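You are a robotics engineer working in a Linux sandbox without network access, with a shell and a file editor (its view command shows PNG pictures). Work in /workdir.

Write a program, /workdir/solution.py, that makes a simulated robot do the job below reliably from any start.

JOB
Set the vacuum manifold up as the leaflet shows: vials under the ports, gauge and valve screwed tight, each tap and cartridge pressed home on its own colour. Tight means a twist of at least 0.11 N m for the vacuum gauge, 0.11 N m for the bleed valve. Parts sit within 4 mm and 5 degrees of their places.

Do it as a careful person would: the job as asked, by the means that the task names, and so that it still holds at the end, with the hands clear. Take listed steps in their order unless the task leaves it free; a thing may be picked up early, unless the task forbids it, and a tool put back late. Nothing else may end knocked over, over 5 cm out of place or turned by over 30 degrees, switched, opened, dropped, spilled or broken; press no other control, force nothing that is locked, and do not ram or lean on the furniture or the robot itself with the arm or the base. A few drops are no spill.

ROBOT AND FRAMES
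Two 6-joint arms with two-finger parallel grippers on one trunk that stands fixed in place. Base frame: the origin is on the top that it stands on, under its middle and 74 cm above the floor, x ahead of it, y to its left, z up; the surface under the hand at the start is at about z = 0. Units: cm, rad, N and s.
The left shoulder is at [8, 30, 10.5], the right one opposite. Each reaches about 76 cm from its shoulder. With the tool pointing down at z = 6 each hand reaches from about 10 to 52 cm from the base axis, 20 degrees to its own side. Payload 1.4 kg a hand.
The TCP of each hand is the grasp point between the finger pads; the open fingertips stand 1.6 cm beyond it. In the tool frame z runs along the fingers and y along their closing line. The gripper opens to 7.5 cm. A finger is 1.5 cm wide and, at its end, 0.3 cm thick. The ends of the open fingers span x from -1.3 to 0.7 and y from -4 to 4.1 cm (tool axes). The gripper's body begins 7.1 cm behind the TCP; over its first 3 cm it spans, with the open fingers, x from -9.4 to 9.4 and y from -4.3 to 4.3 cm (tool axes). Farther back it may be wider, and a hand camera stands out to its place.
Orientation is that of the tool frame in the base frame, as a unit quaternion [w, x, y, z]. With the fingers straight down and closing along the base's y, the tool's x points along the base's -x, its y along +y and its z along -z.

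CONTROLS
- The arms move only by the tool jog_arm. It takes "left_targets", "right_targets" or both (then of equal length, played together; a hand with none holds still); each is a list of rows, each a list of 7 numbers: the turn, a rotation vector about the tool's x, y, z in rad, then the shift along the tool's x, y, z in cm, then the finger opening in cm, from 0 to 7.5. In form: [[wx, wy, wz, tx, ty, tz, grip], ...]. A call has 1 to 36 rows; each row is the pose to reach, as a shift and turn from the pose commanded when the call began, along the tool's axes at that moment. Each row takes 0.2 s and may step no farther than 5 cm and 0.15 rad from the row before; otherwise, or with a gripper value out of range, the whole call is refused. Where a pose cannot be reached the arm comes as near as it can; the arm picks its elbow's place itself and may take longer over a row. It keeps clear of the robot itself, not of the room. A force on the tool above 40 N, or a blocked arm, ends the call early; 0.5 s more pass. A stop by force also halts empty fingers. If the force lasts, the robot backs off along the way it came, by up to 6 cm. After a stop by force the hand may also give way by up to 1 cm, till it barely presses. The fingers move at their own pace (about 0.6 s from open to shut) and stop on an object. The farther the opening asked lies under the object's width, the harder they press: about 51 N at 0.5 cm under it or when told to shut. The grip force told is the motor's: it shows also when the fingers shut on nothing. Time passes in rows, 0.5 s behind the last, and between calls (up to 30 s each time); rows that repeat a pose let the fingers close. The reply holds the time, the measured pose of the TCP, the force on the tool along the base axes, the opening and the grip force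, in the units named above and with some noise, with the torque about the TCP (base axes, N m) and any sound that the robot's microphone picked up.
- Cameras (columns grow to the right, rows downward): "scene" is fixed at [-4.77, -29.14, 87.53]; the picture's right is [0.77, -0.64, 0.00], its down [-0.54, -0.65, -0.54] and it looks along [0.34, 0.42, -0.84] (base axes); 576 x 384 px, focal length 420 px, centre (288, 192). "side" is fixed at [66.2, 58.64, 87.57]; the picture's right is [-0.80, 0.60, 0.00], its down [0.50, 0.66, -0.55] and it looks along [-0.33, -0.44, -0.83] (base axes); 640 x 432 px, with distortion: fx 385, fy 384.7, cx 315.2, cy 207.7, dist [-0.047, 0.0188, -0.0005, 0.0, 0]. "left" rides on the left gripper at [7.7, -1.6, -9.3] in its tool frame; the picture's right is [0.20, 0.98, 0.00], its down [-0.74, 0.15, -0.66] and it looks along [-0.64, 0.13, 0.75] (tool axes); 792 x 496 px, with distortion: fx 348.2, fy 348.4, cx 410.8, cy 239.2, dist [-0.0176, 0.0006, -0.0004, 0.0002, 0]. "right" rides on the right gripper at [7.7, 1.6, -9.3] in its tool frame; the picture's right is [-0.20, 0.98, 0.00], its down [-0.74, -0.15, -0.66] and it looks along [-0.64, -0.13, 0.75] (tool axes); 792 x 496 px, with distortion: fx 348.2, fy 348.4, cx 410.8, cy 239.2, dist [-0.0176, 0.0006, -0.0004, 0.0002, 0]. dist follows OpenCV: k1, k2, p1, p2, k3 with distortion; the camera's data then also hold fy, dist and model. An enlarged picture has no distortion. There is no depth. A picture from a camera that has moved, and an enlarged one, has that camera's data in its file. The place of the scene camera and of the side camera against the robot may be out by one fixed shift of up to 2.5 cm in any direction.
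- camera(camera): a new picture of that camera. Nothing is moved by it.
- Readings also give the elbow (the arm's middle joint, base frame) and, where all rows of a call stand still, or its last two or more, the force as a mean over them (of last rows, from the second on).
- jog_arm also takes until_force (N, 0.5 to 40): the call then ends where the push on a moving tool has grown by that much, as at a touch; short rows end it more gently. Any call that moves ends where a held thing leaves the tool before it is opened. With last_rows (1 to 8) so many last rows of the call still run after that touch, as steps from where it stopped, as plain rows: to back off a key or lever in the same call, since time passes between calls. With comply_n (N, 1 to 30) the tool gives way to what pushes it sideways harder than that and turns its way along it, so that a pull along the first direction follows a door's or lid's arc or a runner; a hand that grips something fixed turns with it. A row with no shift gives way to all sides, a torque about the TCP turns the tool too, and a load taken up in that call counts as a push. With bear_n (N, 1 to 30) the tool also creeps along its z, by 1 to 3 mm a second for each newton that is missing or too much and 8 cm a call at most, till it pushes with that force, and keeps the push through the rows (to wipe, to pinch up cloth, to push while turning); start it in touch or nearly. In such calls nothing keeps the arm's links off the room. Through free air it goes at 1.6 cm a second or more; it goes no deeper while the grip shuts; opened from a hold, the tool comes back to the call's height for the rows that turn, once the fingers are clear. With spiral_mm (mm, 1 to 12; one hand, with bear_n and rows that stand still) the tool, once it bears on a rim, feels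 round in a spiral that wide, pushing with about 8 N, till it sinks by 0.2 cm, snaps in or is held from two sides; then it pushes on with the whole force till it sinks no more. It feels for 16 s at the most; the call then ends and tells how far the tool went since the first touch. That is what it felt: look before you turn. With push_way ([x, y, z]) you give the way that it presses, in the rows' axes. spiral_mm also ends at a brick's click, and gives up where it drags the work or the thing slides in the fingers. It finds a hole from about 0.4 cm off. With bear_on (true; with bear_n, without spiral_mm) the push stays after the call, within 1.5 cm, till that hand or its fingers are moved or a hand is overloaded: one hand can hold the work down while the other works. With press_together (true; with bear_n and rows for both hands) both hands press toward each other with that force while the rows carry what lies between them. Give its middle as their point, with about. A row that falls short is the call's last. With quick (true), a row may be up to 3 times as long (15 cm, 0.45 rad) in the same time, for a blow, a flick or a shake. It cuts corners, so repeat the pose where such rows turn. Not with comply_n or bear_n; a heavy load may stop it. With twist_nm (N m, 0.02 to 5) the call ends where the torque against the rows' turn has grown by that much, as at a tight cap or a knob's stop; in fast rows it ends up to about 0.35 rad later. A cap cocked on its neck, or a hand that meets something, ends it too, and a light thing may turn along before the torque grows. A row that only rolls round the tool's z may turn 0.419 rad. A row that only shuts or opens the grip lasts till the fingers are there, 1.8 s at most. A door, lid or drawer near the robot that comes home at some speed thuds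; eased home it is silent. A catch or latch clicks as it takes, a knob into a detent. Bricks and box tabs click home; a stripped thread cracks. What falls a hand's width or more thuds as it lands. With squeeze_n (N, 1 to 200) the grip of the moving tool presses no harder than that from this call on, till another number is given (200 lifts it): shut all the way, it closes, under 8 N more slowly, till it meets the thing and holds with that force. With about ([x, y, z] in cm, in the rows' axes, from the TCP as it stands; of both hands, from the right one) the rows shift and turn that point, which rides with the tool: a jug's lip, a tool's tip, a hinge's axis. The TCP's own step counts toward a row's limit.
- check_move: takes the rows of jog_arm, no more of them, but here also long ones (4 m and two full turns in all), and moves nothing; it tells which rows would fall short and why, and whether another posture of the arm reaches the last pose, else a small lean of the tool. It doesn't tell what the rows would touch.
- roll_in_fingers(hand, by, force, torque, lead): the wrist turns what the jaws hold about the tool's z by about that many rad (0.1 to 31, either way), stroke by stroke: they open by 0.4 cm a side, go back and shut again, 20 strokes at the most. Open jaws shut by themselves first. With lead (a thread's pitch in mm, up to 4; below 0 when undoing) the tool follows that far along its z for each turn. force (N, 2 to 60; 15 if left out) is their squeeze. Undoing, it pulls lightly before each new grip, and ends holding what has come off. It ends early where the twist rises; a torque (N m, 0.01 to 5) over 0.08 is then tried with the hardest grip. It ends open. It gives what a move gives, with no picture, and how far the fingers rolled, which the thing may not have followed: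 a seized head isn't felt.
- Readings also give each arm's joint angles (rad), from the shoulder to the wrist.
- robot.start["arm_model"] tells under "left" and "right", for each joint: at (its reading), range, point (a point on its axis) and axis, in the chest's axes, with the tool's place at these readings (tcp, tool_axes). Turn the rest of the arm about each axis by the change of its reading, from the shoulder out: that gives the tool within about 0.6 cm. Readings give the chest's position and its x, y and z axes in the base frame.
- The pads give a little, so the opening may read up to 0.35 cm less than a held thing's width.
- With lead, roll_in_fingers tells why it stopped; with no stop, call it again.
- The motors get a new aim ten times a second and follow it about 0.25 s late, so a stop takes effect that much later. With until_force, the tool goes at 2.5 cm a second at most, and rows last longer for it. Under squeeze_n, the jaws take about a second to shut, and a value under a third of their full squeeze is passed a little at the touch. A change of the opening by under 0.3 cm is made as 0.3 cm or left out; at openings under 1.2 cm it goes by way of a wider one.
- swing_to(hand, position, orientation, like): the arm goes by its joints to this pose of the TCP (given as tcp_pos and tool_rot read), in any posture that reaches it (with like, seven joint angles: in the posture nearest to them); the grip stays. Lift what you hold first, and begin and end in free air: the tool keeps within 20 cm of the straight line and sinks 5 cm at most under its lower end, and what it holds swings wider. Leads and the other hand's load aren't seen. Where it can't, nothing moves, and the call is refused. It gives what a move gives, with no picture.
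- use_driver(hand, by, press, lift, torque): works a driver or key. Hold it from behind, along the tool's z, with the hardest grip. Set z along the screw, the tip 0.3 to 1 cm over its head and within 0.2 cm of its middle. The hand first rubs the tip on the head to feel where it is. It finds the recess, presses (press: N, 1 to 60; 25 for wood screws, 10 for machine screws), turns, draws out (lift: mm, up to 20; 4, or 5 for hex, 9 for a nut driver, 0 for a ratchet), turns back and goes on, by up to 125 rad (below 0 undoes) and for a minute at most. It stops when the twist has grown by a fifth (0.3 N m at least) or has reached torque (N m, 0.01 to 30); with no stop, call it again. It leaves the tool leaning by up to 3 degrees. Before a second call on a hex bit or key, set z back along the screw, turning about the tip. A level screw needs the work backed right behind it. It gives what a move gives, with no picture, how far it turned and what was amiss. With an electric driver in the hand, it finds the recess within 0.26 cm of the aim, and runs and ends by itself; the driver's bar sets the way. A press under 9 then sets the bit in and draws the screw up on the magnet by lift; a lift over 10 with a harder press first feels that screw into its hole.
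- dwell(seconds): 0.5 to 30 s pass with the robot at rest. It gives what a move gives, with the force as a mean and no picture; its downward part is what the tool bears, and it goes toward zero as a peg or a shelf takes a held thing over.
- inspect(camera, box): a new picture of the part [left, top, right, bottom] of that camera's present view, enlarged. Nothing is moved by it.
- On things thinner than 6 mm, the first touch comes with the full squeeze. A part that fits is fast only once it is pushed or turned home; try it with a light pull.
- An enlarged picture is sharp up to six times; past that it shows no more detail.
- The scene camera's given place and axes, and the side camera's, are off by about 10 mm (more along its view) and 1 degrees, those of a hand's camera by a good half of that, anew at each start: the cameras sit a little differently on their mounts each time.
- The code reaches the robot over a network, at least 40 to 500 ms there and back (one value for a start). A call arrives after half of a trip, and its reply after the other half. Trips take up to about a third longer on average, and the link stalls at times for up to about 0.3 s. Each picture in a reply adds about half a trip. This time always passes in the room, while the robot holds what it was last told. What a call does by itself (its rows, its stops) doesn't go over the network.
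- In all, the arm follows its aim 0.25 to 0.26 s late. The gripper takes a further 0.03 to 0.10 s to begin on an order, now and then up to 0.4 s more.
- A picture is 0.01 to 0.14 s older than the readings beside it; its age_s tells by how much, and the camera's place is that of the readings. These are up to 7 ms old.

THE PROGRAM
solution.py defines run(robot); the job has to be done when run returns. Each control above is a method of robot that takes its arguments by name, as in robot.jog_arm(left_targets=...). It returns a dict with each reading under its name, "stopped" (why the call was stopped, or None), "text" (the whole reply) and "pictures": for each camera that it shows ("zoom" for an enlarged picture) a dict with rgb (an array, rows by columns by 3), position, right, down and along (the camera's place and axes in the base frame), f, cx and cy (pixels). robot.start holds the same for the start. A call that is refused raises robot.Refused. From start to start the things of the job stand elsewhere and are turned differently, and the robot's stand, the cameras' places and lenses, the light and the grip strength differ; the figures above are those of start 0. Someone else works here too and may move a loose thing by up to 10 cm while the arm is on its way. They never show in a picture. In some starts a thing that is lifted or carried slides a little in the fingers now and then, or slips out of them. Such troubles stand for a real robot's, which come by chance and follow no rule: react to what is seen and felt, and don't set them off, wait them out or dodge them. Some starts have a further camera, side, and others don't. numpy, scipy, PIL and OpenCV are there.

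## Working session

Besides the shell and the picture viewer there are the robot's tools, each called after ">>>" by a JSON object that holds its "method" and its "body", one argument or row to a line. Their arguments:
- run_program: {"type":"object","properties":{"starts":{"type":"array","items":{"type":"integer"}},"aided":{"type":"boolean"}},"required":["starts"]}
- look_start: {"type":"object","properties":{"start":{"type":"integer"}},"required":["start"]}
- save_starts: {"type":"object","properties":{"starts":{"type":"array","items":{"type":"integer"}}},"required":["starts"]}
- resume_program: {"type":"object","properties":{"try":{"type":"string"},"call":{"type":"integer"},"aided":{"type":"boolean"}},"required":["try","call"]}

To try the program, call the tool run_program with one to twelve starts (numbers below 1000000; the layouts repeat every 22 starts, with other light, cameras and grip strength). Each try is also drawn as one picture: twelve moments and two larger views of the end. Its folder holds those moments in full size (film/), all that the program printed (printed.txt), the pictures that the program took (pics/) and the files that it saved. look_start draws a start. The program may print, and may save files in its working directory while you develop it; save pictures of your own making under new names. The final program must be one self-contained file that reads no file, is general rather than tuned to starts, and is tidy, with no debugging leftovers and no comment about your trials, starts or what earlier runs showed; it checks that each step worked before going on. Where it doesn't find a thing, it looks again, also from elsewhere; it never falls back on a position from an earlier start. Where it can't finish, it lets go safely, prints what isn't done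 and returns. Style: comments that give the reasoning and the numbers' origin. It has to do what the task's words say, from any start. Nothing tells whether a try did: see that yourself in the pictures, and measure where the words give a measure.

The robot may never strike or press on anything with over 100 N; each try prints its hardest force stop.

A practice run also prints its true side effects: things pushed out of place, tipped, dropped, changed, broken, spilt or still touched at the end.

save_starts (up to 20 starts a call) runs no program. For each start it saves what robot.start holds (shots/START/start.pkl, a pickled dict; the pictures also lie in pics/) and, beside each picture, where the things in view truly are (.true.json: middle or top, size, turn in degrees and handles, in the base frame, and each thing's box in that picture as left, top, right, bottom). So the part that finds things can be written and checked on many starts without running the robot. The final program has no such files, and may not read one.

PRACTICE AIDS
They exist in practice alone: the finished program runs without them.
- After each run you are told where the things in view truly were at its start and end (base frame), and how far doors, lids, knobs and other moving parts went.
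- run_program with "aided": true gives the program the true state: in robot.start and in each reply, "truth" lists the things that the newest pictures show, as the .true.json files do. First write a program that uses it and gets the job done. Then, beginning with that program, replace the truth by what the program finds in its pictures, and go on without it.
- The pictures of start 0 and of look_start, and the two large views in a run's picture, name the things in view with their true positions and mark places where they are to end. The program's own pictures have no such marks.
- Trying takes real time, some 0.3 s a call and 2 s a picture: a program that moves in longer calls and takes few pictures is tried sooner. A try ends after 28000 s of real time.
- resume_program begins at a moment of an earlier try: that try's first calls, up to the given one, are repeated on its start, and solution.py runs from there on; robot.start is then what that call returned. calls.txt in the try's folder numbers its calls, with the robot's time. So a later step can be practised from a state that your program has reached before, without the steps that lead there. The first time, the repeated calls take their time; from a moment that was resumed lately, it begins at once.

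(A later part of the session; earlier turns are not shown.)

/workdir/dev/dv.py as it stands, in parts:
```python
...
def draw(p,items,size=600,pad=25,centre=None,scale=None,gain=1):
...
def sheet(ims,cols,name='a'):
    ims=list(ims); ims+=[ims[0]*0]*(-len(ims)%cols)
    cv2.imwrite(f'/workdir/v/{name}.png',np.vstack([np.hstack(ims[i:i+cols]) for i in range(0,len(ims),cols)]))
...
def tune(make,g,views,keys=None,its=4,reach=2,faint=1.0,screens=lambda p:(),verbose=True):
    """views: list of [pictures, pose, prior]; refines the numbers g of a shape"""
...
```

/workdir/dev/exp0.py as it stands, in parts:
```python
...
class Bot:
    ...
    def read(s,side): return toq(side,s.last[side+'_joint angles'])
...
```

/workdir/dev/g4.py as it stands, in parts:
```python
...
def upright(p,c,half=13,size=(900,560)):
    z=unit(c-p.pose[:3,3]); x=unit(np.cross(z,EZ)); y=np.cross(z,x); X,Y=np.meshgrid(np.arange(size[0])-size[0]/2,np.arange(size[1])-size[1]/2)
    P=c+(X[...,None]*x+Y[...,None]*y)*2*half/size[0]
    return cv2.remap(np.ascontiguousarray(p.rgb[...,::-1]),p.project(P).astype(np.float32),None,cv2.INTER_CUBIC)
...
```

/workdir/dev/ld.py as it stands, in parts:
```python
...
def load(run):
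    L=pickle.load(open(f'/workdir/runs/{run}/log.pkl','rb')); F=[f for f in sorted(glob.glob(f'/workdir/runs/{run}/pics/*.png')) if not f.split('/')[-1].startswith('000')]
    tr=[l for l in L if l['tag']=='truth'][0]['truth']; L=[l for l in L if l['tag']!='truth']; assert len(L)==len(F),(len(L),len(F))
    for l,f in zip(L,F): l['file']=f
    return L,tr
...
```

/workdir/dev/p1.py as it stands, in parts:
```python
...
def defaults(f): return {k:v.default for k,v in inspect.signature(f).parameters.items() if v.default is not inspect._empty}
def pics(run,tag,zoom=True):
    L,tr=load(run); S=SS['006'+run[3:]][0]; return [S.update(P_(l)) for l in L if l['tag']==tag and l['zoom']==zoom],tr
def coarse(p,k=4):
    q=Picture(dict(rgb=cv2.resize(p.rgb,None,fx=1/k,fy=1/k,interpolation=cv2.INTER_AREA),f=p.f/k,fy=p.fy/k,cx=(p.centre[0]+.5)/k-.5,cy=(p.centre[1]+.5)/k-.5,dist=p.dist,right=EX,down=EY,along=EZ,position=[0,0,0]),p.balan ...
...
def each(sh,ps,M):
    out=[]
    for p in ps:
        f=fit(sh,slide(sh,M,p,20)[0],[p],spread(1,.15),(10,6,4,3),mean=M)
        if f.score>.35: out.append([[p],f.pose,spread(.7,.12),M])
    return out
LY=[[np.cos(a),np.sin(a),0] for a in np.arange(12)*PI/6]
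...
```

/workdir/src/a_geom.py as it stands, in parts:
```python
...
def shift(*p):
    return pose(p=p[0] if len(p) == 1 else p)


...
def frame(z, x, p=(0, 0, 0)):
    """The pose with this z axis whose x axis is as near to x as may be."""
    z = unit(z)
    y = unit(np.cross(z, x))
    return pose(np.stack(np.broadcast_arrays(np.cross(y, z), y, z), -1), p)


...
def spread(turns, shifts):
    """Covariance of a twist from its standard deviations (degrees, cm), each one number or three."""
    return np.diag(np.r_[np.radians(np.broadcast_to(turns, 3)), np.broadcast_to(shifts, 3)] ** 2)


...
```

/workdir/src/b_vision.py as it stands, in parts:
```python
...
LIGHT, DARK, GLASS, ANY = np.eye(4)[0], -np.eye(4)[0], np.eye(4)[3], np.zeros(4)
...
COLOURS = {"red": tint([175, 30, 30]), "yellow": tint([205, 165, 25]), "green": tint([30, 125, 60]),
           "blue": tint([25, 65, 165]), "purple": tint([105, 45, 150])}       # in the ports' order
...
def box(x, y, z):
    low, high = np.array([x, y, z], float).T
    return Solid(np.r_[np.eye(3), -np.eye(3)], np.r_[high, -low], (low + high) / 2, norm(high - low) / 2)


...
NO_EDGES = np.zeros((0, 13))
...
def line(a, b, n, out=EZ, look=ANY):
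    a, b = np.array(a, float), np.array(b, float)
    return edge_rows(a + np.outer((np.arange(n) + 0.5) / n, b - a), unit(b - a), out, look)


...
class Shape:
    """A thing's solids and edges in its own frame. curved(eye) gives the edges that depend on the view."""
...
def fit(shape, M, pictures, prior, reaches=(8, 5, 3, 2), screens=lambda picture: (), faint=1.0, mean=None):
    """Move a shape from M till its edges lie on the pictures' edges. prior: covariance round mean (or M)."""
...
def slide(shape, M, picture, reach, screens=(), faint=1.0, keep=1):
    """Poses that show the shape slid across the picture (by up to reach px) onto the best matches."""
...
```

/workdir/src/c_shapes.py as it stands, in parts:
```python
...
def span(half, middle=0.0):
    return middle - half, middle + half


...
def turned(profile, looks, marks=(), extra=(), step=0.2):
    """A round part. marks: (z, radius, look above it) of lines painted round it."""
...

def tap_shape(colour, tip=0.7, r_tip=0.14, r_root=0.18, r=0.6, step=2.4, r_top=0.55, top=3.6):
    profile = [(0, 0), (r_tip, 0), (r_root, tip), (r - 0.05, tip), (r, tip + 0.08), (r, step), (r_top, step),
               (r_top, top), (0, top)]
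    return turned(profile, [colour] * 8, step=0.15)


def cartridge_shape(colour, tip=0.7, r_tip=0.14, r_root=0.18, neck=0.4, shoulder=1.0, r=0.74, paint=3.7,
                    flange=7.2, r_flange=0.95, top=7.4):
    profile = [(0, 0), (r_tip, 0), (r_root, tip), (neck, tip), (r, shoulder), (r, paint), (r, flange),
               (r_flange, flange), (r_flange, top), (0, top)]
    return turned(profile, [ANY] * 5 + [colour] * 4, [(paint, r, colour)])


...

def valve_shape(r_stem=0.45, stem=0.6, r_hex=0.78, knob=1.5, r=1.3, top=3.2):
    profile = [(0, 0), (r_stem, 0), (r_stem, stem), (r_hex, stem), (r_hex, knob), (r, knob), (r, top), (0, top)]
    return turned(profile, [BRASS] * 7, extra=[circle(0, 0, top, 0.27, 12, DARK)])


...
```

```bash
cd /workdir; cat dev/dv.py dev/ld.py dev/g2.py dev/p1.py dev/exp0.py; cat solution.py | head -80
```

```text
import sys,pickle,time; sys.path.insert(0,'/workdir/src'); sys.path.insert(0,'/workdir/dev')
from d_calib import *
from ld import *
np.set_printoptions(precision=3,suppress=True,linewidth=170)
def P_(l):
    p=Picture(pic(l)); p.side=l['side']; p.opening=l['r'].get(l['side']+'_opening'); p.tag=l['tag']; p.zoom=l['zoom']; p.file=l.get('file'); return p
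def draw(p,items,size=600,pad=25,centre=None,scale=None,gain=1):
    O=[Outline(p,s,M) for s,M in items]; uv=np.vstack([o.uv for o in O]+[np.zeros((0,2))])
    if centre is None:
        if not len(uv): uv=np.array([[0,0],p.size])
        centre=(uv.min(0)+uv.max(0))/2; scale=size/((uv.max(0)-uv.min(0)).max()+pad)
    A=np.array([[scale,0,size/2-scale*centre[0]],[0,scale,size/2-scale*centre[1]]])
    im=cv2.warpAffine(np.clip(p.rgb[...,::-1]*float(gain),0,255).astype(np.uint8),A,(size,size),flags=cv2.INTER_CUBIC)
    for o in O:
        off,ok=o.match(2) if len(o.uv) else ([],[])
        for u,k,f in zip(o.uv,ok,off):
            cv2.circle(im,tuple(((u*scale+A[:,2])*16).round().astype(int).tolist()),18,(0,255,0) if k and abs(f)<1 else (255,0,255),-1,cv2.LINE_AA,4)
    return im
def sheet(ims,cols,name='a'):
    ims=list(ims); ims+=[ims[0]*0]*(-len(ims)%cols)
    cv2.imwrite(f'/workdir/v/{name}.png',np.vstack([np.hstack(ims[i:i+cols]) for i in range(0,len(ims),cols)]))
def ortho(p,M,x,y,res=25,grid=1):
    X,Y=np.meshgrid(np.arange(x[0],x[1],1/res),np.arange(y[1],y[0],-1/res))
    im=sample(np.ascontiguousarray(p.rgb[...,::-1]),p.project(apply(M,np.stack([X,Y,0*X],-1).reshape(-1,3))).reshape(X.shape+(2,)))
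    for k in range(int(np.ceil(x[0])),int(x[1])+1,grid):
        u=int((k-x[0])*res); cv2.line(im,(u,0),(u,8),(0,255,255)); 
        if k%2==0: cv2.putText(im,str(k),(u-6,20),0,0.35,(0,255,255))
        for j in range(int(np.ceil(y[0])),int(y[1])+1,grid): cv2.circle(im,(u,int((y[1]-j)*res)),1,(0,0,255) if k*j==0 else (0,255,255),-1)
    for k in range(int(np.ceil(y[0])),int(y[1])+1,grid):
        if k%2==0: cv2.putText(im,str(k),(2,int((y[1]-k)*res)+4),0,0.35,(0,255,255))
    return im
def tune(make,g,views,keys=None,its=4,reach=2,faint=1.0,screens=lambda p:(),verbose=True):
    """views: list of [pictures, pose, prior]; refines the numbers g of a shape"""
    keys=list(g) if keys is None else keys; g=dict(g)
    for it in range(its):
        H=np.eye(len(keys))*1e-1; b=np.zeros(len(keys)); sh=make(**g); sh2=[make(**{**g,k:g[k]+1e-3}) for k in keys]; sc=[]
        for v in views:
            f=fit(sh,v[1],v[0],v[2],(reach*1.5,reach),screens,faint,mean=v[3] if len(v)>3 else None); v[1]=M=f.pose; sc.append(f.score); A=[];B=[];R=[]
            for p in v[0]:
                eye=apply(inv(M),p.pose[:3,3]); allr=lambda s:(s.edges if s.curved is None else np.vstack([s.edges,s.curved(eye)]))
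                o=Outline(p,sh,M,screens(p))
                if len(o.points)<4: continue
                E=allr(sh); idx=norm(E[None,:,:6]-o.rows[:,None,:6],axis=2).argmin(1); r,ok=o.match(reach,faint); w=ok/(1+(r/(reach/3))**2); J=o.jacobian(M)
                D=[allr(s) for s in sh2]
                A.append(J*w[:,None]); R.append(r*w); B.append(np.array([((d[idx,:3]-E[idx,:3])/1e-3*J[:,3:]).sum(1) if len(d)==len(E) else 0*r for d in D]).T*w[:,None])
            if not A: continue
            A,B,R=np.vstack(A),np.vstack(B),np.concatenate(R); K=np.linalg.inv(A.T@A+2.25*np.linalg.inv(v[2]))
            H+=B.T@B-B.T@A@K@A.T@B; b+=B.T@R
        d=np.clip(np.linalg.solve(H,b),-.15,.15)
        for k,x in zip(keys,d): g[k]=round(float(g[k]+x),3)
    if verbose: print('score',np.percentile(sc,[10,50,90]),{k:(g[k],round(float(s),3)) for k,s in zip(keys,np.sqrt(np.diag(np.linalg.inv(H))))})
    return g
import pickle,glob,cv2,numpy as np
def load(run):
    L=pickle.load(open(f'/workdir/runs/{run}/log.pkl','rb')); F=[f for f in sorted(glob.glob(f'/workdir/runs/{run}/pics/*.png')) if not f.split('/')[-1].startswith('000')]
    tr=[l for l in L if l['tag']=='truth'][0]['truth']; L=[l for l in L if l['tag']!='truth']; assert len(L)==len(F),(len(L),len(F))
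    for l,f in zip(L,F): l['file']=f
    return L,tr
def pic(l): return dict(l['pic'],rgb=cv2.imread(l['file'])[...,::-1].copy())
RUNS=[f'006_start{s}' for s in (0,2,7,10,13,19)]
from dv import *
from g1 import cover
B0=dict(h1=4.4,h2=4.4,h0=2.0,h3=2.0,x0=-9.,x2=9.,y0=0.,y2=0.,p=4.2,p0=4.2,r1=.85,r2=.8,r0=.22,w=2.,w0=2.,l=11.,l0=11.,x3=6.5,y3=27.,p3=4.,r3=.55,w3=2.,l3=7.5)
def holes(g):
    return np.array([[g['x0'],g['y0']+k*g['p0'],g['h0'],g['r0']] for k in range(-2,3)]+[[0,k*g['p'],g['h1'],g['r1']] for k in range(-2,3)]+[[g['x2'],g['y2']+k*g['p'],g['h2'],g['r2']] for k in range(-2,3)]+[[g['x3'],g['y3']+k*g['p3'],g['h3'],g['r3']] for k in(-1,1)])
def blocks(**g):
    S=[];E=[]
    for x,y,w,l,h in((g['x0'],g['y0'],g['w0'],g['l0'],g['h0']),(0,0,g['w'],g['l'],g['h1']),(g['x2'],g['y2'],g['w'],g['l'],g['h2']),(g['x3'],g['y3'],g['w3'],g['l3'],g['h3'])):
        S.append(box((x-w,x+w),(y-l,y+l),(0,h)))
        for z in(h,):
          for s in(-1,1): E+=[line([x+s*w,y-l+.3,z],[x+s*w,y+l-.3,z],14,s*EX),line([x-w+.3,y+s*l,z],[x+w-.3,y+s*l,z],4,s*EY)]
    E+=[circle(x,y,z,r,20 if r>.4 else 8,DARK) for x,y,z,r in holes(g)]
    return Shape(S,E)
def dark_spots(p):
    g=p.image[...,0]; ground=cv2.morphologyEx(g,cv2.MORPH_CLOSE,np.ones((41,41),np.uint8))
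    dark=cv2.morphologyEx(g,cv2.MORPH_CLOSE,np.ones((3,3),np.uint8))
    out=[]
    for level in(0.3,0.45):
      for c in cv2.findContours((dark<level*ground).astype(np.uint8),cv2.RETR_LIST,cv2.CHAIN_APPROX_NONE)[0]:
        if 14<len(c)<200:
            (u,v),(a,b),_=cv2.fitEllipse(c)
            if a>0.3*b and abs(cv2.contourArea(c)/(PI/4*a*b)-1)<0.1 and all(np.hypot(u-o[0],v-o[1])>4 for o in out): out.append((u,v,b))
    return np.array(out).reshape(-1,3)
def find(p,g,near=None):
    s=dark_spots(p)
    if len(s)<3: return None
    P=p.on_level(s[:,:2],4.4); d=s[:,2]/p.f*((P-p.pose[:3,3])@p.pose[:3,2]); k=(d>1.0)&(d<2.6); P=P[k];s=s[k]; H=holes(g)[5:15,:3]; C=[]
    for i in range(len(P)):
        for j in range(len(P)):
            v=P[j]-P[i]
            if not 3<norm(v)<5.6 or v[1]<0.85*norm(v): continue
            for a in(0,1,2,3,5,6,7,8):
                R=turn(EZ,np.arctan2(-v[0],v[1])); M=shift(P[i])@R@shift(-H[a]); sc=norm(v)/4.2
                if near is not None and norm((M[:3,3]-near)[:2])>8: continue
                D=norm(((H-H[a])*sc@R[:3,:3].T+P[i])[:,None]-P,axis=2); m=D.min(1)<1.0
                key=tuple(np.where(m,D.argmin(1),-1))
                if m.sum()>=3 and key not in[c[1] for c in C]: C.append((m.sum(),key,M))
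    C.sort(key=lambda c:-c[0]); best=None; sh=blocks(**g)
    for n,key,M in C[:5]:
        if n<C[0][0]-1: break
        key=np.array(key); m=key>=0; M0=M
        from scipy.optimize import least_squares
        x=least_squares(lambda x:np.r_[(p.project(apply(M@from_twist(x),H[m]))-s[key[m],:2]).ravel(),x/[.05,.05,.1,2,2,2]],np.zeros(6)).x
        f=fit(sh,M@from_twist(x),[p],spread(2,1),(4,3,2,2))
        if best is None or f.score*f.seen**.5>best.score*best.seen**.5: best=f
    return best
if __name__=='__main__':
  V=[]; SS=pickle.load(open('S1.pkl','rb'))
  for r in RUNS:
    L,tr=load(r); S,mk=SS[r]; n=0
    for l in L:
        if l['tag']!='cal blocks': continue
        p=S.update(P_(l)); f=find(p,B0)
        if f is not None and f.seen>150: V.append((r,p,f)); n+=1
    print(r,n,np.median([f.pose[:3,3] for q,p,f in V if q==r],0),np.array([f.score for q,p,f in V if q==r]).round(2))
  V.sort(key=lambda v:-v[2].score); W=[[[p],f.pose,spread(3,2)] for r,p,f in V[:60]]
  g=tune(blocks,B0,W,[k for k in B0 if k not in('p','h1')],5,4); g=tune(blocks,g,W,[k for k in B0 if k not in('p','h1')],3,2); print(g)
  sheet([draw(w[0][0],[(blocks(**g),w[1])]) for w in W[::10]],3)
from dv import *
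import inspect
SS=pickle.load(open('S4.pkl','rb'))
def defaults(f): return {k:v.default for k,v in inspect.signature(f).parameters.items() if v.default is not inspect._empty}
def pics(run,tag,zoom=True):
    L,tr=load(run); S=SS['006'+run[3:]][0]; return [S.update(P_(l)) for l in L if l['tag']==tag and l['zoom']==zoom],tr
def coarse(p,k=4):
    q=Picture(dict(rgb=cv2.resize(p.rgb,None,fx=1/k,fy=1/k,interpolation=cv2.INTER_AREA),f=p.f/k,fy=p.fy/k,cx=(p.centre[0]+.5)/k-.5,cy=(p.centre[1]+.5)/k-.5,dist=p.dist,right=EX,down=EY,along=EZ,position=[0,0,0]),p.balance); q.pose=p.pose; return q
def locate(sh,ps,P,mid,axes):
    cs=[coarse(p) for p in ps]; best=None
    for a in axes:
        M=frame(a,[.3,.5,.1],P)@shift(0,0,-mid); M=slide(sh,M,cs[0],14)[0]
        f=fit(sh,M,cs,spread(15,.8),(10,8,6,4,3,2))
        if best is None or f.score>best.score: best=f
    return best.pose
def each(sh,ps,M):
    out=[]
    for p in ps:
        f=fit(sh,slide(sh,M,p,20)[0],[p],spread(1,.15),(10,6,4,3),mean=M)
        if f.score>.35: out.append([[p],f.pose,spread(.7,.12),M])
    return out
LY=[[np.cos(a),np.sin(a),0] for a in np.arange(12)*PI/6]
if __name__=='__main__':
    ims=[]
    for name,mk,items,mid in(('valve',valve_shape,[('007_start0',(43.3,31.7,1.3)),('007_start7',(50.5,19.5,1.3)),('007_start10',(32.3,38.2,1.3))],2),('gauge',gauge_shape,[('007_start7',(60.6,-23.5,2.5)),('007_start10',(47,39,2.5))],2.5),('cart',lambda **g:cartridge_shape(COLOURS['red'],**g),[('007_start0',(37.7,15.6,.9)),('007_start10',(36.5,26,.9))],3.7)):
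        g=defaults(cartridge_shape if name=='cart' else mk); V=[]
        for run,P in items:
            ps,tr=pics(run,name); M=locate(mk(**g),ps,P,mid,[EZ] if name=='gauge' else LY); print(name,run,M[:3,2],M[:3,3]); V+=each(mk(**g),ps,M)
        K=[k for k in g if k!='top' or name!='cart']
        g=tune(mk,g,V,K,3,8,verbose=False); g=tune(mk,g,V,K,3,4); ims+=[draw(v[0][0],[(mk(**g),v[1])],400) for v in V[::len(V)//4+1]][:4]
    sheet(ims,4)
import sys,pickle,time,numpy as np
from kin0 import *
CAM={'left':T(rv([-0.6005,-0.487,1.304]),[7.75,-1.59,-9.33]),'right':T(rv([-0.5155,-0.6316,1.690]),[7.75,1.6,-9.25])}
HAND=np.array([[0,4,1.6],[0,-4,1.6],[11,0,-9],[-9.4,0,-8],[0,6,-8],[0,-6,-8]])
def views(side,target,n,rng,dist=(17,38),zmin=13):
    out=[]
    while len(out)<n:
        q=rng.uniform(LO+0.1,HI-0.1); q[4]*=0.6
        s=1 if side=='left' else -1
        q[0]=np.arctan2(target[1]-30*s,target[0]-6)+rng.uniform(-.7,.7)
        M=fk(side,q); P=HAND@M[:3,:3].T+M[:3,3]
        if P[:,2].min()<zmin or P[:,0].max()>50 or P[:,0].min()<10 or (P[:,1]*s).min()<-8: continue
        C=M@CAM[side]; p=C[:3,:3].T@(np.array(target)-C[:3,3])
        if not dist[0]<p[2]<dist[1] or abs(p[0]/p[2])>0.5 or not -0.4<p[1]/p[2]<-0.05: continue
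        if C[2,3]<18 or ik(side,M) is None: continue
        out.append(q)
    o=[out.pop(0)]
    while out: o.append(out.pop(int(np.argmin([np.abs(q-o[-1]).max() for q in out]))))
    return o
def swing(robot,side,M):
    return robot.swing_to(hand=side,position=M[:3,3].tolist(),orientation=quat(M[:3,:3]).tolist())
inv=np.linalg.inv
class Bot:
    def __init__(s,robot):
        s.r=robot; s.last=robot.start; s.q={}; s.grip={'left':7.5,'right':7.5}; s.log=[]
        for side in('left','right'):
            q=toq(side,robot.start[side+'_joint angles']); q[1]-=0.35; q[3]-=0.25; q[2]-=0.0
            s.last=swing(robot,side,fk(side,q)); s.q[side]=q
    def read(s,side): return toq(side,s.last[side+'_joint angles'])
    def play(s,side,Q,grip=None,**k):
        if grip is not None: s.grip[side]=grip
        for i in range(0,len(Q),36):
            A=inv(fk(side,s.q[side])); rows=[]
            for q in Q[i:i+36]:
                D=A@fk(side,q); rows.append([*map(float,Rot.from_matrix(D[:3,:3]).as_rotvec()),*map(float,D[:3,3]),s.grip[side]])
            s.last=s.r.jog_arm(**{side+'_targets':rows},**k); s.q[side]=Q[i:i+36][-1]
            if s.last['stopped']: print('STOP',s.last['stopped']); return s.last
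        return s.last
    def line(s,side,a,b,step=4,rot=0.13):
        n=1
        while True:
            Q=[a+(b-a)*t for t in np.linspace(0,1,n+1)]; F=[fk(side,q) for q in Q]
            D=[inv(x)@y for x,y in zip(F,F[1:])]
            k=max(max(np.linalg.norm(d[:3,3])/step,Rot.from_matrix(d[:3,:3]).magnitude()/rot) for d in D)
            if k<=1: return Q[1:],F
            n=int(np.ceil(n*k))
    def goto(s,side,q,zmin=12.5):
        Q,F=s.line(side,s.q[side],q)
        if min((HAND@M[:3,:3].T+M[:3,3])[:,2].min() for M in F)<zmin:
            m=(s.q[side]+q)/2; m[1:4]=[-0.2,1.4,1.1]
            Q=s.line(side,s.q[side],m)[0]+s.line(side,m,q)[0]
        return s.play(side,Q+[q])
    def shot(s,side,tag,box=None):
        p=s.r.camera(camera=side) if box is None else s.r.inspect(camera=side,box=[float(b) for b in box])
        pic=list(p['pictures'].values())[0]
        s.log.append(dict(side=side,tag=tag,zoom=box is not None,cmd=s.q.get(side),r={k:v for k,v in s.last.items() if k not in('pictures','truth','text')},pic={k:v for k,v in pic.items() if k!='rgb'},truth=p.get('truth')))
        return p
def lookq(side,target,rng,dist,elev=(15,80),zmin=13,tries=4000,az=None):
    s=1 if side=='left' else -1; target=np.array(target,float)
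    for _ in range(tries):
        a=rng.uniform(-np.pi,np.pi) if az is None else rng.uniform(*az); e=np.radians(rng.uniform(*elev)); d=np.array([np.cos(a)*np.cos(e),np.sin(a)*np.cos(e),-np.sin(e)])
        x=np.cross(d,rng.normal(size=3)); x/=np.linalg.norm(x); R=np.array([x,np.cross(d,x),d]).T@Rx(-0.3)
        M=T(R,target-d*rng.uniform(*dist))@inv(CAM[side]); P=HAND@M[:3,:3].T+M[:3,3]
        if P[:,2].min()<zmin or P[:,0].max()>48 or P[:,0].min()<12 or (P[:,1]*s).min()<-14 or (P[:,1]*s).max()>(70 if s>0 else 37): continue
        q=ik(side,M,0.06)
        if q is None or abs(q[4])>1.1: continue
        E=frames(side,q)
        if s<0 and min(f[1,3] for f in E)<-36 or E[2][0,3]<-8 or abs(E[2][1,3])<12 and E[2][0,3]<10: continue
        return q
import sys; sys.path.insert(0,'/workdir/dev')
from exp0 import Bot,lookq
from dv import *
import os
def run(robot):
    n=int(os.getcwd().split('start')[-1]); S,marks,_=pickle.load(open('/workdir/dev/S4.pkl','rb'))[f'006_start{n}']; tr=load(f'006_start{n}')[1]
    b=Bot(robot); rng=np.random.default_rng(3); rec=[]
    HOME={'left':np.array([0.9,-0.2,1.4,1.1,0,0]),'right':np.array([0,-0.5,1.5,1.1,0,0])}
    def note(tag,r=None):
        r=r or b.last; rec.append(dict(tag=tag,cmd=b.q['left'].copy(),**{k:v for k,v in r.items() if k not in('pictures','truth')}))
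    def zoom(side,tag,P,w):
        p=Picture(b.shot(side,tag)['pictures'][side]); p.side=side; S.update(p); u=p.project(P); w=max(66,w*p.f/norm(p.pose[:3,3]-P)); h=w*496/792
        u=np.clip(u,[w,h],[792-w,496-h]); b.shot(side,tag,[u[0]-w,u[1]-h,u[0]+w,u[1]+h])
    try:
        for s in HOME: b.goto(s,HOME[s])
        b.log.append(dict(tag='truth',truth=tr)); A=S.arms['left']
        if n==19:
            c=marks['b'].pose[:3,3]; q0=lookq('left',marks['c'].pose[:3,3]+[0,0,3],rng,(24,26),(50,60)); b.goto('left',q0)
            for j in range(6):
                for k in [1,2,3,4,5,6,7,8,7,6,5,4,3,2,1,0,-1,-2,-3]:
                    q=q0.copy(); q[j]+=k*(.005 if j<2 else .008); b.play('left',[q]); note(f'step{j}')
                    if j in(0,4) : b.shot('left',f'step{j}')
                b.play('left',[q0]); note('back')
            for k in range(3): note('dwell',robot.dwell(seconds=3))
        elif n==2:
            down=pose(rot(EY*PI),[35,45,6]); b.grip['left']=0
            for name,R in(('down',np.eye(4)),('out',turn(EY,-.7)),('side',turn(EZ,1.2)@turn(EY,-.7))):
                T=lambda z:A.solve(shift(35,45,z)@R@pose(rot(EY*PI)))[0]
                b.goto('left',T(15),zmin=5); b.play('left',[T(z) for z in np.arange(13,3,-2)])
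                for z in np.arange(3,-4,-.25):
                    b.play('left',[T(z)]*2); note(name)
                    if b.last['stopped'] or norm(b.last['left_wrist_force'])>28: break
                b.play('left',[T(zz) for zz in np.arange(z,4,.5)]); note('up')
                b.play('left',[T(z) for z in np.arange(4,15,2)])
            T=lambda z:A.solve(shift(35,45,z)@pose(rot(EY*PI)))[0]; b.goto('left',T(15),zmin=5); b.play('left',[T(z) for z in np.arange(13,2.9,-2)]); note('pre')
            row=lambda z:[0,0,0,0,0,z,0]
            note('until',robot.jog_arm(left_targets=[row(z) for z in(1,2,3,4)],until_force=5)); note('hold',robot.jog_arm(left_targets=[row(0)]*3)); note('back3',robot.jog_arm(left_targets=[row(-1),row(-2),row(-2)]))
            note('bear',robot.jog_arm(left_targets=[row(0)]*20,bear_n=20)); note('hold',robot.jog_arm(left_targets=[row(0)]*3)); note('back3',robot.jog_arm(left_targets=[row(-1),row(-2),row(-2)]))
            note('spiral',robot.jog_arm(left_targets=[row(0)]*5,bear_n=20,spiral_mm=3)); note('hold',robot.jog_arm(left_targets=[row(0)]*3)); note('back3',robot.jog_arm(left_targets=[row(-2),row(-4),row(-4)]))
        else:
            G={0:dict(valve=(43.3,31.7,1),gauge=(35.4,-10,2),cart=(37.7,15.6,.9),leaf1=(60,7,6),leaf2=(60,20,6),leaf3=(60,32,6)),7:dict(valve=(50.5,19.5,1),gauge=(60.6,-23.5,2),cart=(20.5,-5,.9)),10:dict(valve=(32.3,38.2,1),gauge=(47,39,2),cart=(36.5,26,.9)),13:{}}[n]
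            G['tank']=tr['manifold tank']['centre']; G['vial']=[t['centre'] for k,t in tr.items() if 'vial' in k][0]
            for side in SIDES:
                jobs=[]
                for name,P in G.items():
                    if (P[1]>0)!=(side=='left') and name!='tank': continue
                    for k in range(1 if 'leaf' in name else 6 if name!='tank' else 4):
                        q=lookq(side,P,rng,(26,32) if 'leaf' in name else (28,42) if name=='tank' else (20,40),(25,35) if 'leaf' in name else (12,25) if k%3==0 else (30,85),az=(-.2,.2) if 'leaf' in name else None)
                        if q is not None: jobs.append((q,name,np.array(P,float)))
                while jobs:
                    q,name,P=jobs.pop(int(np.argmin([np.abs(j[0]-b.q[side]).max() for j in jobs]))); b.goto(side,q); zoom(side,name,P,12 if 'leaf' in name else 18 if name=='tank' else 7)
                b.goto(side,HOME[side])
    finally:
        pickle.dump(b.log,open('log.pkl','wb')); pickle.dump(rec,open('rec.pkl','wb'))
```

View /workdir/start0/pics/000_scene.png

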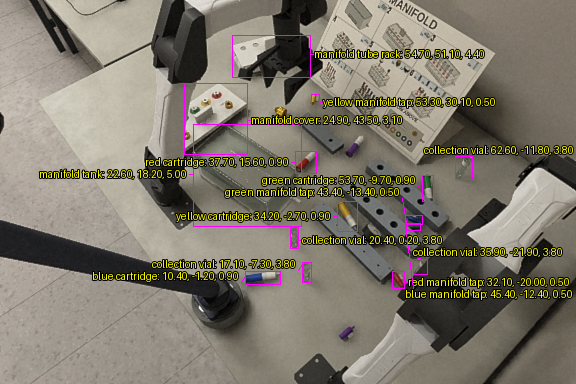

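```bash
cd /workdir; ls shots/0 shots/0/pics; python3 - <<'E'
import json,glob
for s in range(22):
    T={}
    for f in sorted(glob.glob(f'shots/{s}/pics/*.true.json')):
        d=json.load(open(f))
        if s==0 and 'scene' in f: print(str(d)[:900])
E
```

```text
shots/0:
pics
start.pkl

shots/0/pics:
000_left.json
000_left.png
000_left.true.json
000_right.json
000_right.png
000_right.true.json
000_scene.json
000_scene.png
000_scene.true.json
000_side.json
000_side.png
000_side.true.json
{'time_s': 0.0, 'things': [{'name': 'manifold tank', 'centre': [22.6, 18.2, 5.0], 'size': [25.1, 11.5, 10.0], 'yaw': -78.0, 'tilt': 0, 'foot_top_z': [0.0, 10.0], 'box': [193, 124, 301, 226]}, {'name': 'manifold tube rack', 'centre': [54.7, 51.1, 4.4], 'size': [20.7, 9.7, 8.8], 'yaw': 161.0, 'tilt': 0, 'foot_top_z': [0.0, 8.8], 'box': [232, 35, 310, 77]}, {'name': 'manifold cover', 'centre': [24.9, 43.5, 3.1], 'size': [22.5, 11.5, 6.2], 'yaw': -174.0, 'tilt': 0, 'foot_top_z': [0.0, 6.2], 'box': [184, 83, 247, 154]}, {'name': 'collection vial', 'centre': [35.9, -21.9, 3.8], 'size': [1.6, 1.6, 7.5], 'yaw': 60.0, 'tilt': 0, 'foot_top_z': [0.0, 7.5], 'box': [413, 259, 427, 274]}, {'name': 'collection vial', 'centre': [20.4, 0.2, 3.8], 'size': [1.6, 1.6, 7.5], 'yaw': 103.0, 'tilt': 0, 'foot_top_z': [0.0, 7.5], 'box': [290, 227, 298, 248]}, {'name': 'collection vial', 'centre': [39.9, -25.4, 3.
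```

```bash
cd /workdir; cat dev/o1.py dev/g4.py; ls v; ls runs/007_start0 | head; ls runs/007_start0/pics | wc -l
```

```text
from dv import *
SS=pickle.load(open('S4.pkl','rb')); ims=[]
for r in RUNS[:4]:
    S,marks,obs=SS[r]; L,tr=load(r); b=marks['b'].pose[:3,3]
    X,Y=np.meshgrid(np.arange(5,75,.16),np.arange(b[1]+72,b[1]-42,-.16)); P=np.stack([X,Y,0*X+1],-1); acc=np.zeros(X.shape+(3,)); W=np.zeros(X.shape)+1e-9
    for l in L:
        if l['zoom'] or l['side'] not in SIDES or l['tag']=='hand': continue
        p=S.update(P_(l)); uv=p.project(P); v=P-p.pose[:3,3]; d=norm(v,axis=2); im=sample(p.rgb,uv).astype(float)*p.balance; im*=150/np.percentile(p.rgb,70)
        w=(p.inside(uv)&(v@p.pose[:3,2]>5)&((uv[...,1]<165)|(abs(uv[...,0]-400)<85)&(uv[...,1]<380)))*(v[...,2]/d)**8/d**4; acc+=im*w[...,None]**1; W+=w
    im=np.clip(acc/(W[...,None])*(W[...,None]>2e-9),0,255).astype(np.uint8)[...,::-1].copy() if 0 else np.clip(acc/np.maximum(W-1e-9,1e-20)[...,None],0,255).astype(np.uint8)[...,::-1].copy()
    for x in range(10,75,10):
        for y in range(-80,80,10):
            u=(int((x-5)/.16),int((b[1]+72-y)/.16)); cv2.circle(im,u,1,(0,255,255),-1)
            if x in(10,50): cv2.putText(im,f'{x},{y}',u,0,.33,(0,255,255))
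    ims.append(im[:712])
sheet(ims,4)
from dv import *
SS=pickle.load(open('S2.pkl','rb'))
def views(name,lo,hi,n,dmax=45,runs=RUNS):
    out=[]
    for r in runs:
        L,tr=load(r); S,mk,bm=SS[r]
        if name not in tr: continue
        c=np.array(tr[name]['centre'])
        for l in L:
            if l['zoom'] or l['side'] not in SIDES or l['tag']=='hand': continue
            p=Picture(dict(l['pic'],rgb=np.zeros((496,792,3),np.uint8)),1); p.side=l['side']; S.update(p)
            v=p.pose[:3,3]-c; e=np.degrees(np.arcsin(unit(v)[2])); u=p.project(c)
            if lo<e<hi and norm(v)<dmax and 200<u[0]<600 and 70<u[1]<200 and v@p.pose[:3,2]<0: out.append((norm(v),r,l,c,tr[name]))
    out.sort(key=lambda o:o[0]); return [(SS[r][0].update(P_(l)),c,t,r) for d,r,l,c,t in out[:n]]
def upright(p,c,half=13,size=(900,560)):
    z=unit(c-p.pose[:3,3]); x=unit(np.cross(z,EZ)); y=np.cross(z,x); X,Y=np.meshgrid(np.arange(size[0])-size[0]/2,np.arange(size[1])-size[1]/2)
    P=c+(X[...,None]*x+Y[...,None]*y)*2*half/size[0]
    return cv2.remap(np.ascontiguousarray(p.rgb[...,::-1]),p.project(P).astype(np.float32),None,cv2.INTER_CUBIC)
if __name__=='__main__':
    sheet([upright(p,c) for p,c,t,r in views('manifold cover',10,40,2)+views('manifold tube rack',10,45,4)],2)
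    print(load(RUNS[0])[1]['manifold cover'],load(RUNS[0])[1]['manifold tube rack'],load(RUNS[0])[1]['manifold tank'])
a.png
calls.txt
film
film.png
log.pkl
pics
printed.txt
rec.pkl
solution.py
104
```

```bash
cd /workdir; python3 - <<'E'
import json,glob
for s in range(22):
    T={}
    for f in sorted(glob.glob(f'shots/{s}/pics/*.true.json')):
        for t in json.load(open(f))['things']: T[(t['name'],tuple(t['centre']))]=t
    g=lambda n:[t for k,t in T.items() if n in k[0]]
    o=f'{s:2d} '
    for n in('tank','rack','cover'):
        for t in g(n): o+=f"{n[0]}({t['centre'][0]:.0f},{t['centre'][1]:.0f},{t['yaw']:.0f}) "
    o+=' V:'+' '.join(f"{t['centre'][0]:.0f},{t['centre'][1]:.0f}"+('' if t['tilt']==0 else f"/t{t['tilt']}") for t in g('vial'))
    o+=' T:'+' '.join(f"{t['centre'][0]:.0f},{t['centre'][1]:.0f}"+('' if 80<t['tilt']<100 else f"/t{t['tilt']}") for t in g('tap'))
    o+=' C:'+' '.join(f"{t['centre'][0]:.0f},{t['centre'][1]:.0f}"+('' if 80<t['tilt']<100 else f"/t{t['tilt']}") for t in g('cartridge'))
    print(o, 'side' if glob.glob(f'shots/{s}/pics/*side.png') else '')
E
```

```text
 0 t(23,18,-78) r(55,51,161) c(25,44,-174)  V:36,-22 20,0 40,-25 17,-7 63,-12 T:32,-20 53,30 43,-13 45,-12 C:38,16 34,-3 54,-10 10,-1 side
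 1 t(31,19,-90) r(47,60,102) c(24,44,143)  V:22,27 25,-8 36,-5 42,20 13,10 T:43,-11 44,-5 23,-22 15,15 C:36,-15 53,9 25,-0 52,5 side
 2 t(20,-6,179) r(45,17,-80) c(24,14,145)  V:39,-6 31,-56 61,-43 41,-49 24,-38 T:33,-18 37,-9 16,-42 27,-43 C:18,-28 35,-41 20,-32 34,-26 side
 3 t(22,-13,-14) r(52,14,-154) c(21,13,-110)  V:44,-10 39,-21 40,-32 48,-39 46,-66 T:26,-45 34,-36 22,-66 19,-59 C:54,-57 14,-42 45,-50 35,-65 side
 4 t(31,19,-90) r(46,55,-85) c(23,53,29)  V:13,9 54,6 21,-11 42,11 17,-7 T:56,-18 43,24 9,-16 21,20 C:36,1 35,-25 54,17 26,-10 side
 5 t(24,10,34) r(53,47,65) c(28,40,-13)  V:26,-17 45,-20/t54 63,-22 32,-33 15,-11 T:35,-16 45,-25 37,-36 20,-16 C:50,10 41,-2 54,-24 48,-33 side
 6 t(24,-18,0) r(39,23,-168) c(16,8,94)  V:31,-7 56,-53 53,-36 34,-33 51,-14 T:62,-38 14,-35 36,-45 20,-30 C:47,-23 45,-38 46,-55 38,-56 side
 7 t(27,14,157) r(45,34,-162) c(19,43,-96)  V:35,-19 59,-18 31,-35 51,-32 14,-21 T:44,-25 39,-34 44,-0 49,11 C:52,16 34,-26 21,-5 34,-11 side
 8 t(31,19,-90) r(42,46,82) c(22,50,-54)  V:20,-18 40,28 39,-31 43,-8 58,-22 T:22,-10 52,10 46,9 39,-25 C:48,32 56,-8 46,-25 35,-10 side
 9 t(31,14,-90) r(51,54,-63) c(32,44,87)  V:56,-14 14,-10 58,-19 34,-32 34,-9 T:16,15 34,-12 45,-7 43,-26 C:21,-28 36,-4 21,-18 41,17 side
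10 t(26,15,3) r(60,48,-3) c(27,53,143)  V:20,34 21,-19 54,-11 53,6 36,-21 T:18,-7 46,29 43,-12 34,-1 C:37,26 57,-25 26,-4 13,3 side
11 t(20,22,93) r(44,49,-90) c(14,51,164)  V:35,-18 39,5 63,-11 34,-29 52,18 T:44,-14 31,-23 59,-27 44,9 C:42,22 26,-11 38,14 43,-25 side
12 t(24,19,89) r(39,57,-109) c(18,49,-100)  V:48,5 34,24 49,-22 34,-7 11,16 T:25,-13 45,-13 13,3 37,6 C:37,-22 53,10 42,14 42,8 side
13 t(19,6,126) r(40,53,59) c(26,29,178)  V:57,-22 36,-5 22,-30 42,-27 55,-16 T:17,-18 34,-21 48,-37 38,9 C:53,-9 43,-21 34,-15 10,-14 side
14 t(31,14,-90) r(48,46,-84) c(27,44,137)  V:54,13 20,9 17,-21 19,15 28,-10 T:33,-29 36,-5 36,-10 46,4 C:44,-10/t59 14,-3 54,-10 17,-11 side
15 t(27,12,-91) r(48,54,-59) c(22,44,-9)  V:17,14 31,-9 11,6 30,-21 29,-30 T:40,-26 12,-21 48,6 47,26 C:12,-10 41,4 41,34 38,20 side
16 t(27,14,-112) r(48,54,164) c(20,49,152)  V:13,0 34,-16 12,-12 30,-25 53,-28 T:56,-22 39,16 44,-14 34,-7 C:36,-20 52,-11 62,-18 38,-30 side
17 t(31,19,-90) r(44,46,-82) c(21,46,-171)  V:35,-17 56,-4 12,-21 45,-10 T:46,-31 11,0 20,-11 41,10 12,6 C:12,14 61,-10 16,-9 31,-22 side
18 t(20,-0,-179) r(46,50,-134) c(23,47,100)  V:53,-4 54,-14 48,-2 40,-5 26,-32 T:23,-27 66,-16 46,-34 53,1 C:37,14 26,-20 29,22 39,-0 side
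19 t(24,-14,-83) r(52,26,134) c(18,13,-80)  V:54,-47 52,-18 42,-1 60,-47 46,-55 T:47,-25 34,-36 36,-21 52,-26 C:36,-43 44,-40 39,-10 46,-20 side
20 t(19,-2,-179) r(49,17,-80) c(29,28,78)  V:49,2 38,-59 45,-35 43,-29 54,-36 T:36,-27 40,-56 52,-46 23,-25 C:38,-14 49,-20 39,3 42,-10 side
21 t(20,13,20) r(51,47,-18) c(27,45,121)  V:16,-12 64,-14 43,6 37,2 25,-20 T:44,-33 43,-23 57,-25 58,-16 C:41,14 23,-6 31,-4 37,-35 side
```

```bash
cd /workdir/dev; python3 - <<'E'
import re
s=open('../src/c_shapes.py').read()
s=s.replace('''tip=0.7, r_tip=0.14, r_root=0.18, neck=0.4, shoulder=1.0, r=0.74, paint=3.7,
                    flange=7.2, r_flange=0.95, top=7.4)''','''tip=0.7, r_tip=0.18, r_root=0.21, neck=0.455, shoulder=1.07, r=0.8, paint=3.79,
                    flange=7.22, r_flange=1.045, top=7.4)''')
s=s.replace('r_stem=0.45, stem=0.6, r_hex=0.78, knob=1.5, r=1.3, top=3.2','r_stem=0.42, stem=0.6, r_hex=0.78, knob=1.5, r=1.32, top=3.17')
open('../src/c_shapes.py','w').write(s)
from p1 import *
import collections
for r in RUNS:
    L,tr=load(r); print(r,dict(collections.Counter((l['tag'],l['zoom']) for l in L if l['zoom'])))
E
```

```text
006_start0 {('sc', True): 4, ('yellow manifold tap', True): 3, ('vial36', True): 3, ('green cartridge', True): 3, ('red manifold tap', True): 2, ('hand', True): 5}
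006_start2 {('sc', True): 4, ('yellow manifold tap', True): 2, ('vial39', True): 3}
006_start7 {('sc', True): 4, ('vial35', True): 3, ('yellow manifold tap', True): 2, ('red manifold tap', True): 3, ('green cartridge', True): 3}
006_start10 {('sc', True): 4, ('yellow manifold tap', True): 3, ('red manifold tap', True): 2, ('green cartridge', True): 2}
006_start13 {('sc', True): 4, ('green cartridge', True): 2, ('yellow manifold tap', True): 2, ('vial57', True): 3}
006_start19 {('sc', True): 4, ('yellow manifold tap', True): 3, ('green cartridge', True): 3, ('red manifold tap', True): 3}
```

```bash
cd /workdir/dev; cat > p2.py <<'E'
from p1 import *
from g4 import upright
ims=[]
for r in RUNS:
    for tag in('yellow manifold tap','red manifold tap'):
        ps,tr=pics(r,tag)
        for p in ps: ims.append(cv2.convertScaleAbs(upright(p,np.array(tr[tag]['centre']),2.8,(300,260)),alpha=1.25))
sheet(ims[:25],5)
E
python3 p2.py
```

```text
(no output)
```

View /workdir/v/a.png

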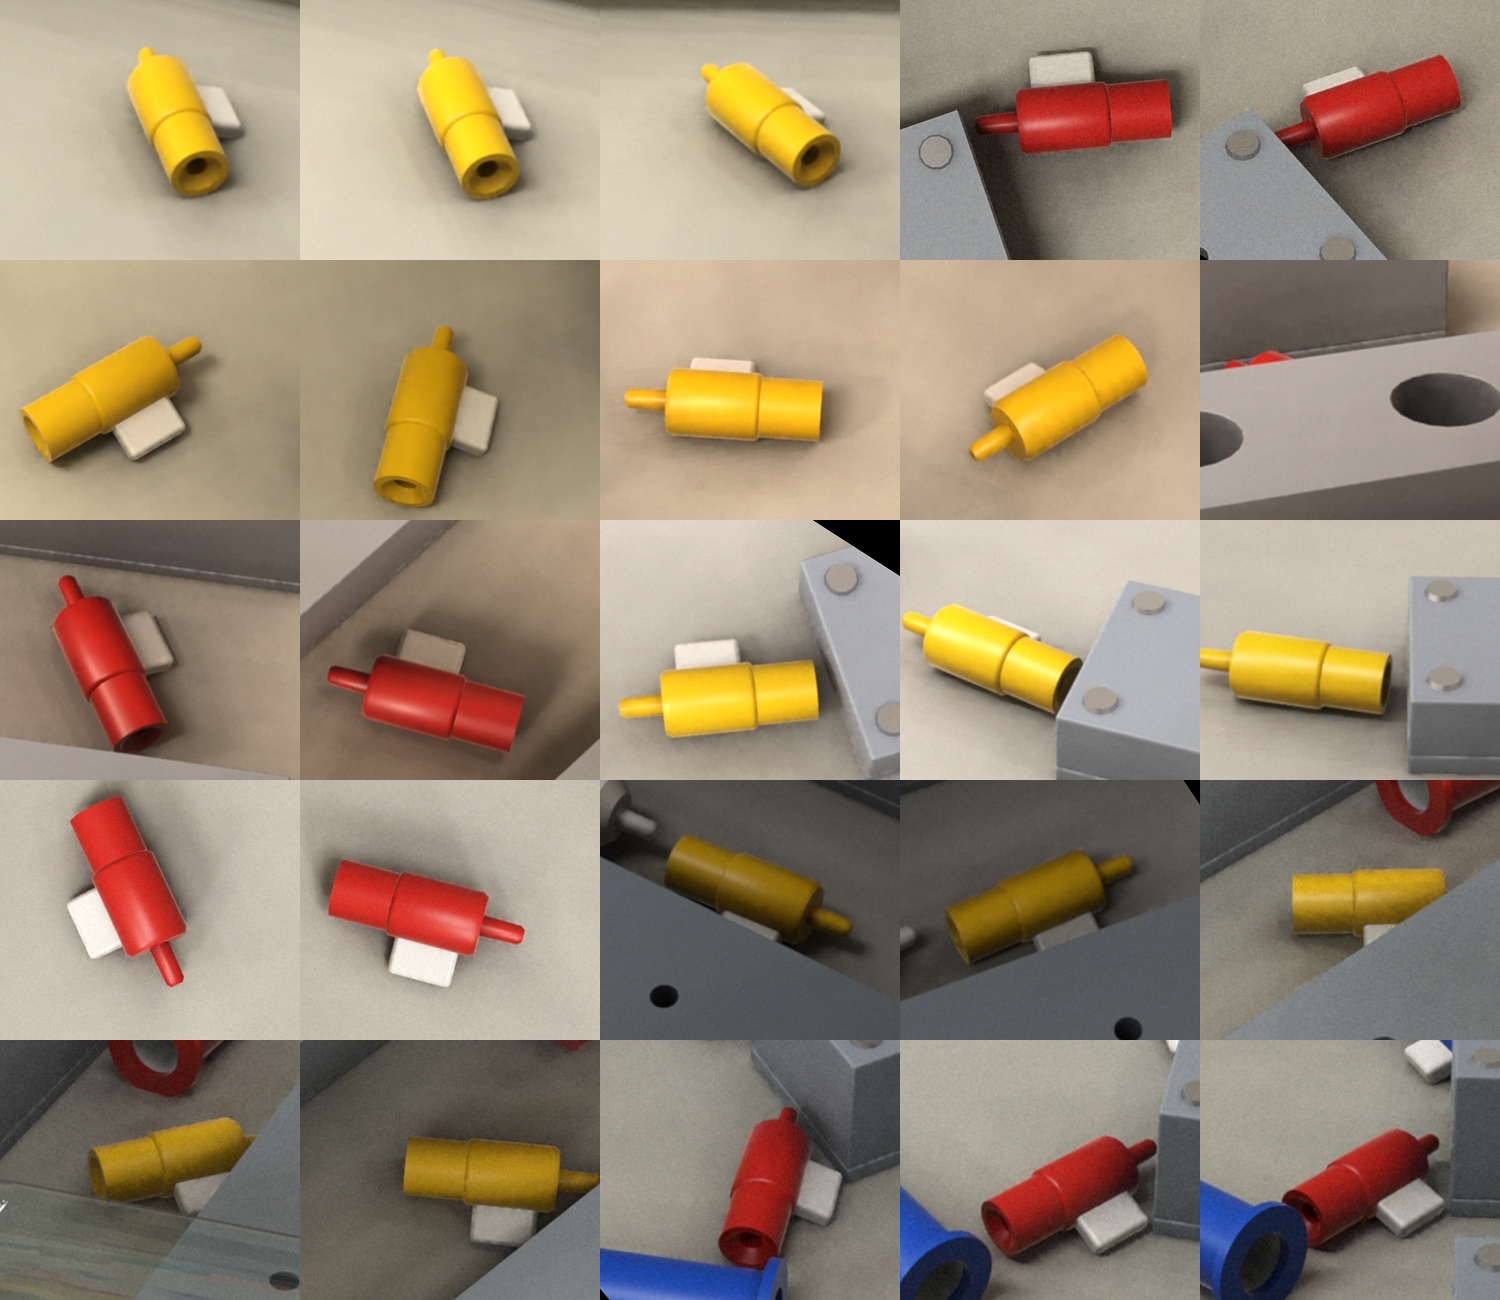

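```bash
cd /workdir/dev; python3 - <<'E'
s=open('../src/c_shapes.py').read()
a=s.index('def tap_shape'); b=s.index('def cartridge_shape')
s=s[:a]+'''def tap_shape(colour, tip=0.7, r_tip=0.16, r_root=0.19, r=0.6, step=2.4, r_top=0.55, top=3.6, out=1.25, low=0.95,
              high=2.05, thick=0.18):
    """The lever points along x."""
    profile = [(0, 0), (r_tip, 0), (r_root, tip), (r - 0.05, tip), (r, tip + 0.08), (r, step), (r_top, step),
               (r_top, top), (0, top)]
    body = turned(profile, [colour] * 8, step=0.15)
    lever = box((0.5, out), span(thick), (low, high))
    return Shape(body.solids + [lever], [],
                 lambda eye: np.vstack([body.curved(eye), box_outline(eye, (r, out), span(thick), (low, high), 6)]))


'''+s[b:]
s=s.replace('''def tap_shape''','''def box_outline(eye, x, y, z, n, look=ANY):
    """Those edges of a box where a face that is turned to the eye meets one that is not."""
    rows, ends = [], np.array([x, y, z], float)
    for k in range(3):
        i, j = (k + 1) % 3, (k + 2) % 3
        for s, t in ((0, 0), (0, 1), (1, 0), (1, 1)):
            if ((eye[i] > ends[i, s]) == s) != ((eye[j] > ends[j, t]) == t):
                a, out = np.zeros((2, 3)), np.zeros(3)
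                a[:, k], a[:, i], a[:, j], out[[i, j]] = ends[k] + [0.08, -0.08], ends[i, s], ends[j, t], [s - .5, t - .5]
                rows.append(line(*a, n, out, look))
    return np.vstack([NO_EDGES, *rows])


def tap_shape''',1)
open('../src/c_shapes.py','w').write(s)
E
cat > p3.py <<'E'
from p1 import *
g=defaults(tap_shape); V=[]; mk=lambda **g: tap_shape(COLOURS[c],**g); ims=[]
for c in('yellow','red'):
  V=[]
  for r in RUNS:
    ps,tr=pics(r,c+' manifold tap')
    if not ps or (r,c) in(('006_start13','yellow'),('006_start19','yellow')): continue
    P=np.array(tr[c+' manifold tap']['centre']); P[2]=.6; sh=mk(**g); best=None; cs=[coarse(p) for p in ps]
    for a in LY:
        x=np.cross(EZ,a)*.9-.4*EZ
        M=frame(a,x,P)@shift(0,0,-1.8); M=slide(sh,M,cs[0],14)[0]; f=fit(sh,M,cs,spread(15,.8),(10,8,6,4,3,2))
        if best is None or f.score>best.score: best=f
    M=best.pose; print(r,c,best.score,M[:3,2],M[:3,0],M[:3,3]); V+=each(sh,ps,M)
  g=tune(mk,g,V,None,3,8,verbose=False); g=tune(mk,g,V,None,3,4); ims+=[draw(v[0][0],[(mk(**g),v[1])],400) for v in V[::len(V)//4+1]][:4]
sheet(ims,4)
E
python3 p3.py
```

```text
006_start0 yellow 0.6273764258555133 [-0.846 -0.529  0.071] [ 0.416 -0.736 -0.534] [55.275 30.874  0.434]
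006_start2 yellow 0.8428571428571429 [-0.859  0.512 -0.007] [-0.453 -0.768 -0.452] [ 33.923 -18.796   0.524]
006_start7 yellow 0.783068783068783 [-0.539 -0.832  0.13 ] [ 0.629 -0.5   -0.595] [ 39.578 -31.783   0.384]
006_start10 yellow 0.5507246376811594 [-0.183 -0.983 -0.013] [ 0.923 -0.167 -0.346] [46.079 31.711  0.549]
score [0.477 0.825 0.893] {'tip': (0.733, 0.008), 'r_tip': (0.163, 0.004), 'r_root': (0.188, 0.006), 'r': (0.599, 0.001), 'step': (2.378, 0.009), 'r_top': (0.54, 0.002), 'top': (3.534, 0.009), 'out': (1.249, 0.006), 'low': (1.02, 0.009), 'high': (2.115, 0.012), 'thick': (0.18, 0.007)}
006_start0 red 0.75 [-0.256 -0.967 -0.013] [ 0.91  -0.236 -0.341] [ 32.63  -18.767   0.671]
006_start7 red 0.46494464944649444 [-0.863 -0.504  0.045] [ 0.449 -0.803 -0.392] [ 45.67  -22.777   0.449]
006_start10 red 0.9220183486238532 [ 0.879 -0.475  0.044] [ 0.468  0.839 -0.279] [16.562 -6.234  0.365]
006_start19 red 0.564625850340136 [-0.763  0.646  0.033] [-0.622 -0.718 -0.312] [ 47.792 -26.319   0.354]
score [0.763 0.854 0.93 ] {'tip': (0.786, 0.006), 'r_tip': (0.17, 0.005), 'r_root': (0.185, 0.005), 'r': (0.602, 0.002), 'step': (2.428, 0.006), 'r_top': (0.538, 0.002), 'top': (3.586, 0.007), 'out': (1.283, 0.004), 'low': (1.082, 0.006), 'high': (2.228, 0.007), 'thick': (0.176, 0.005)}
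```

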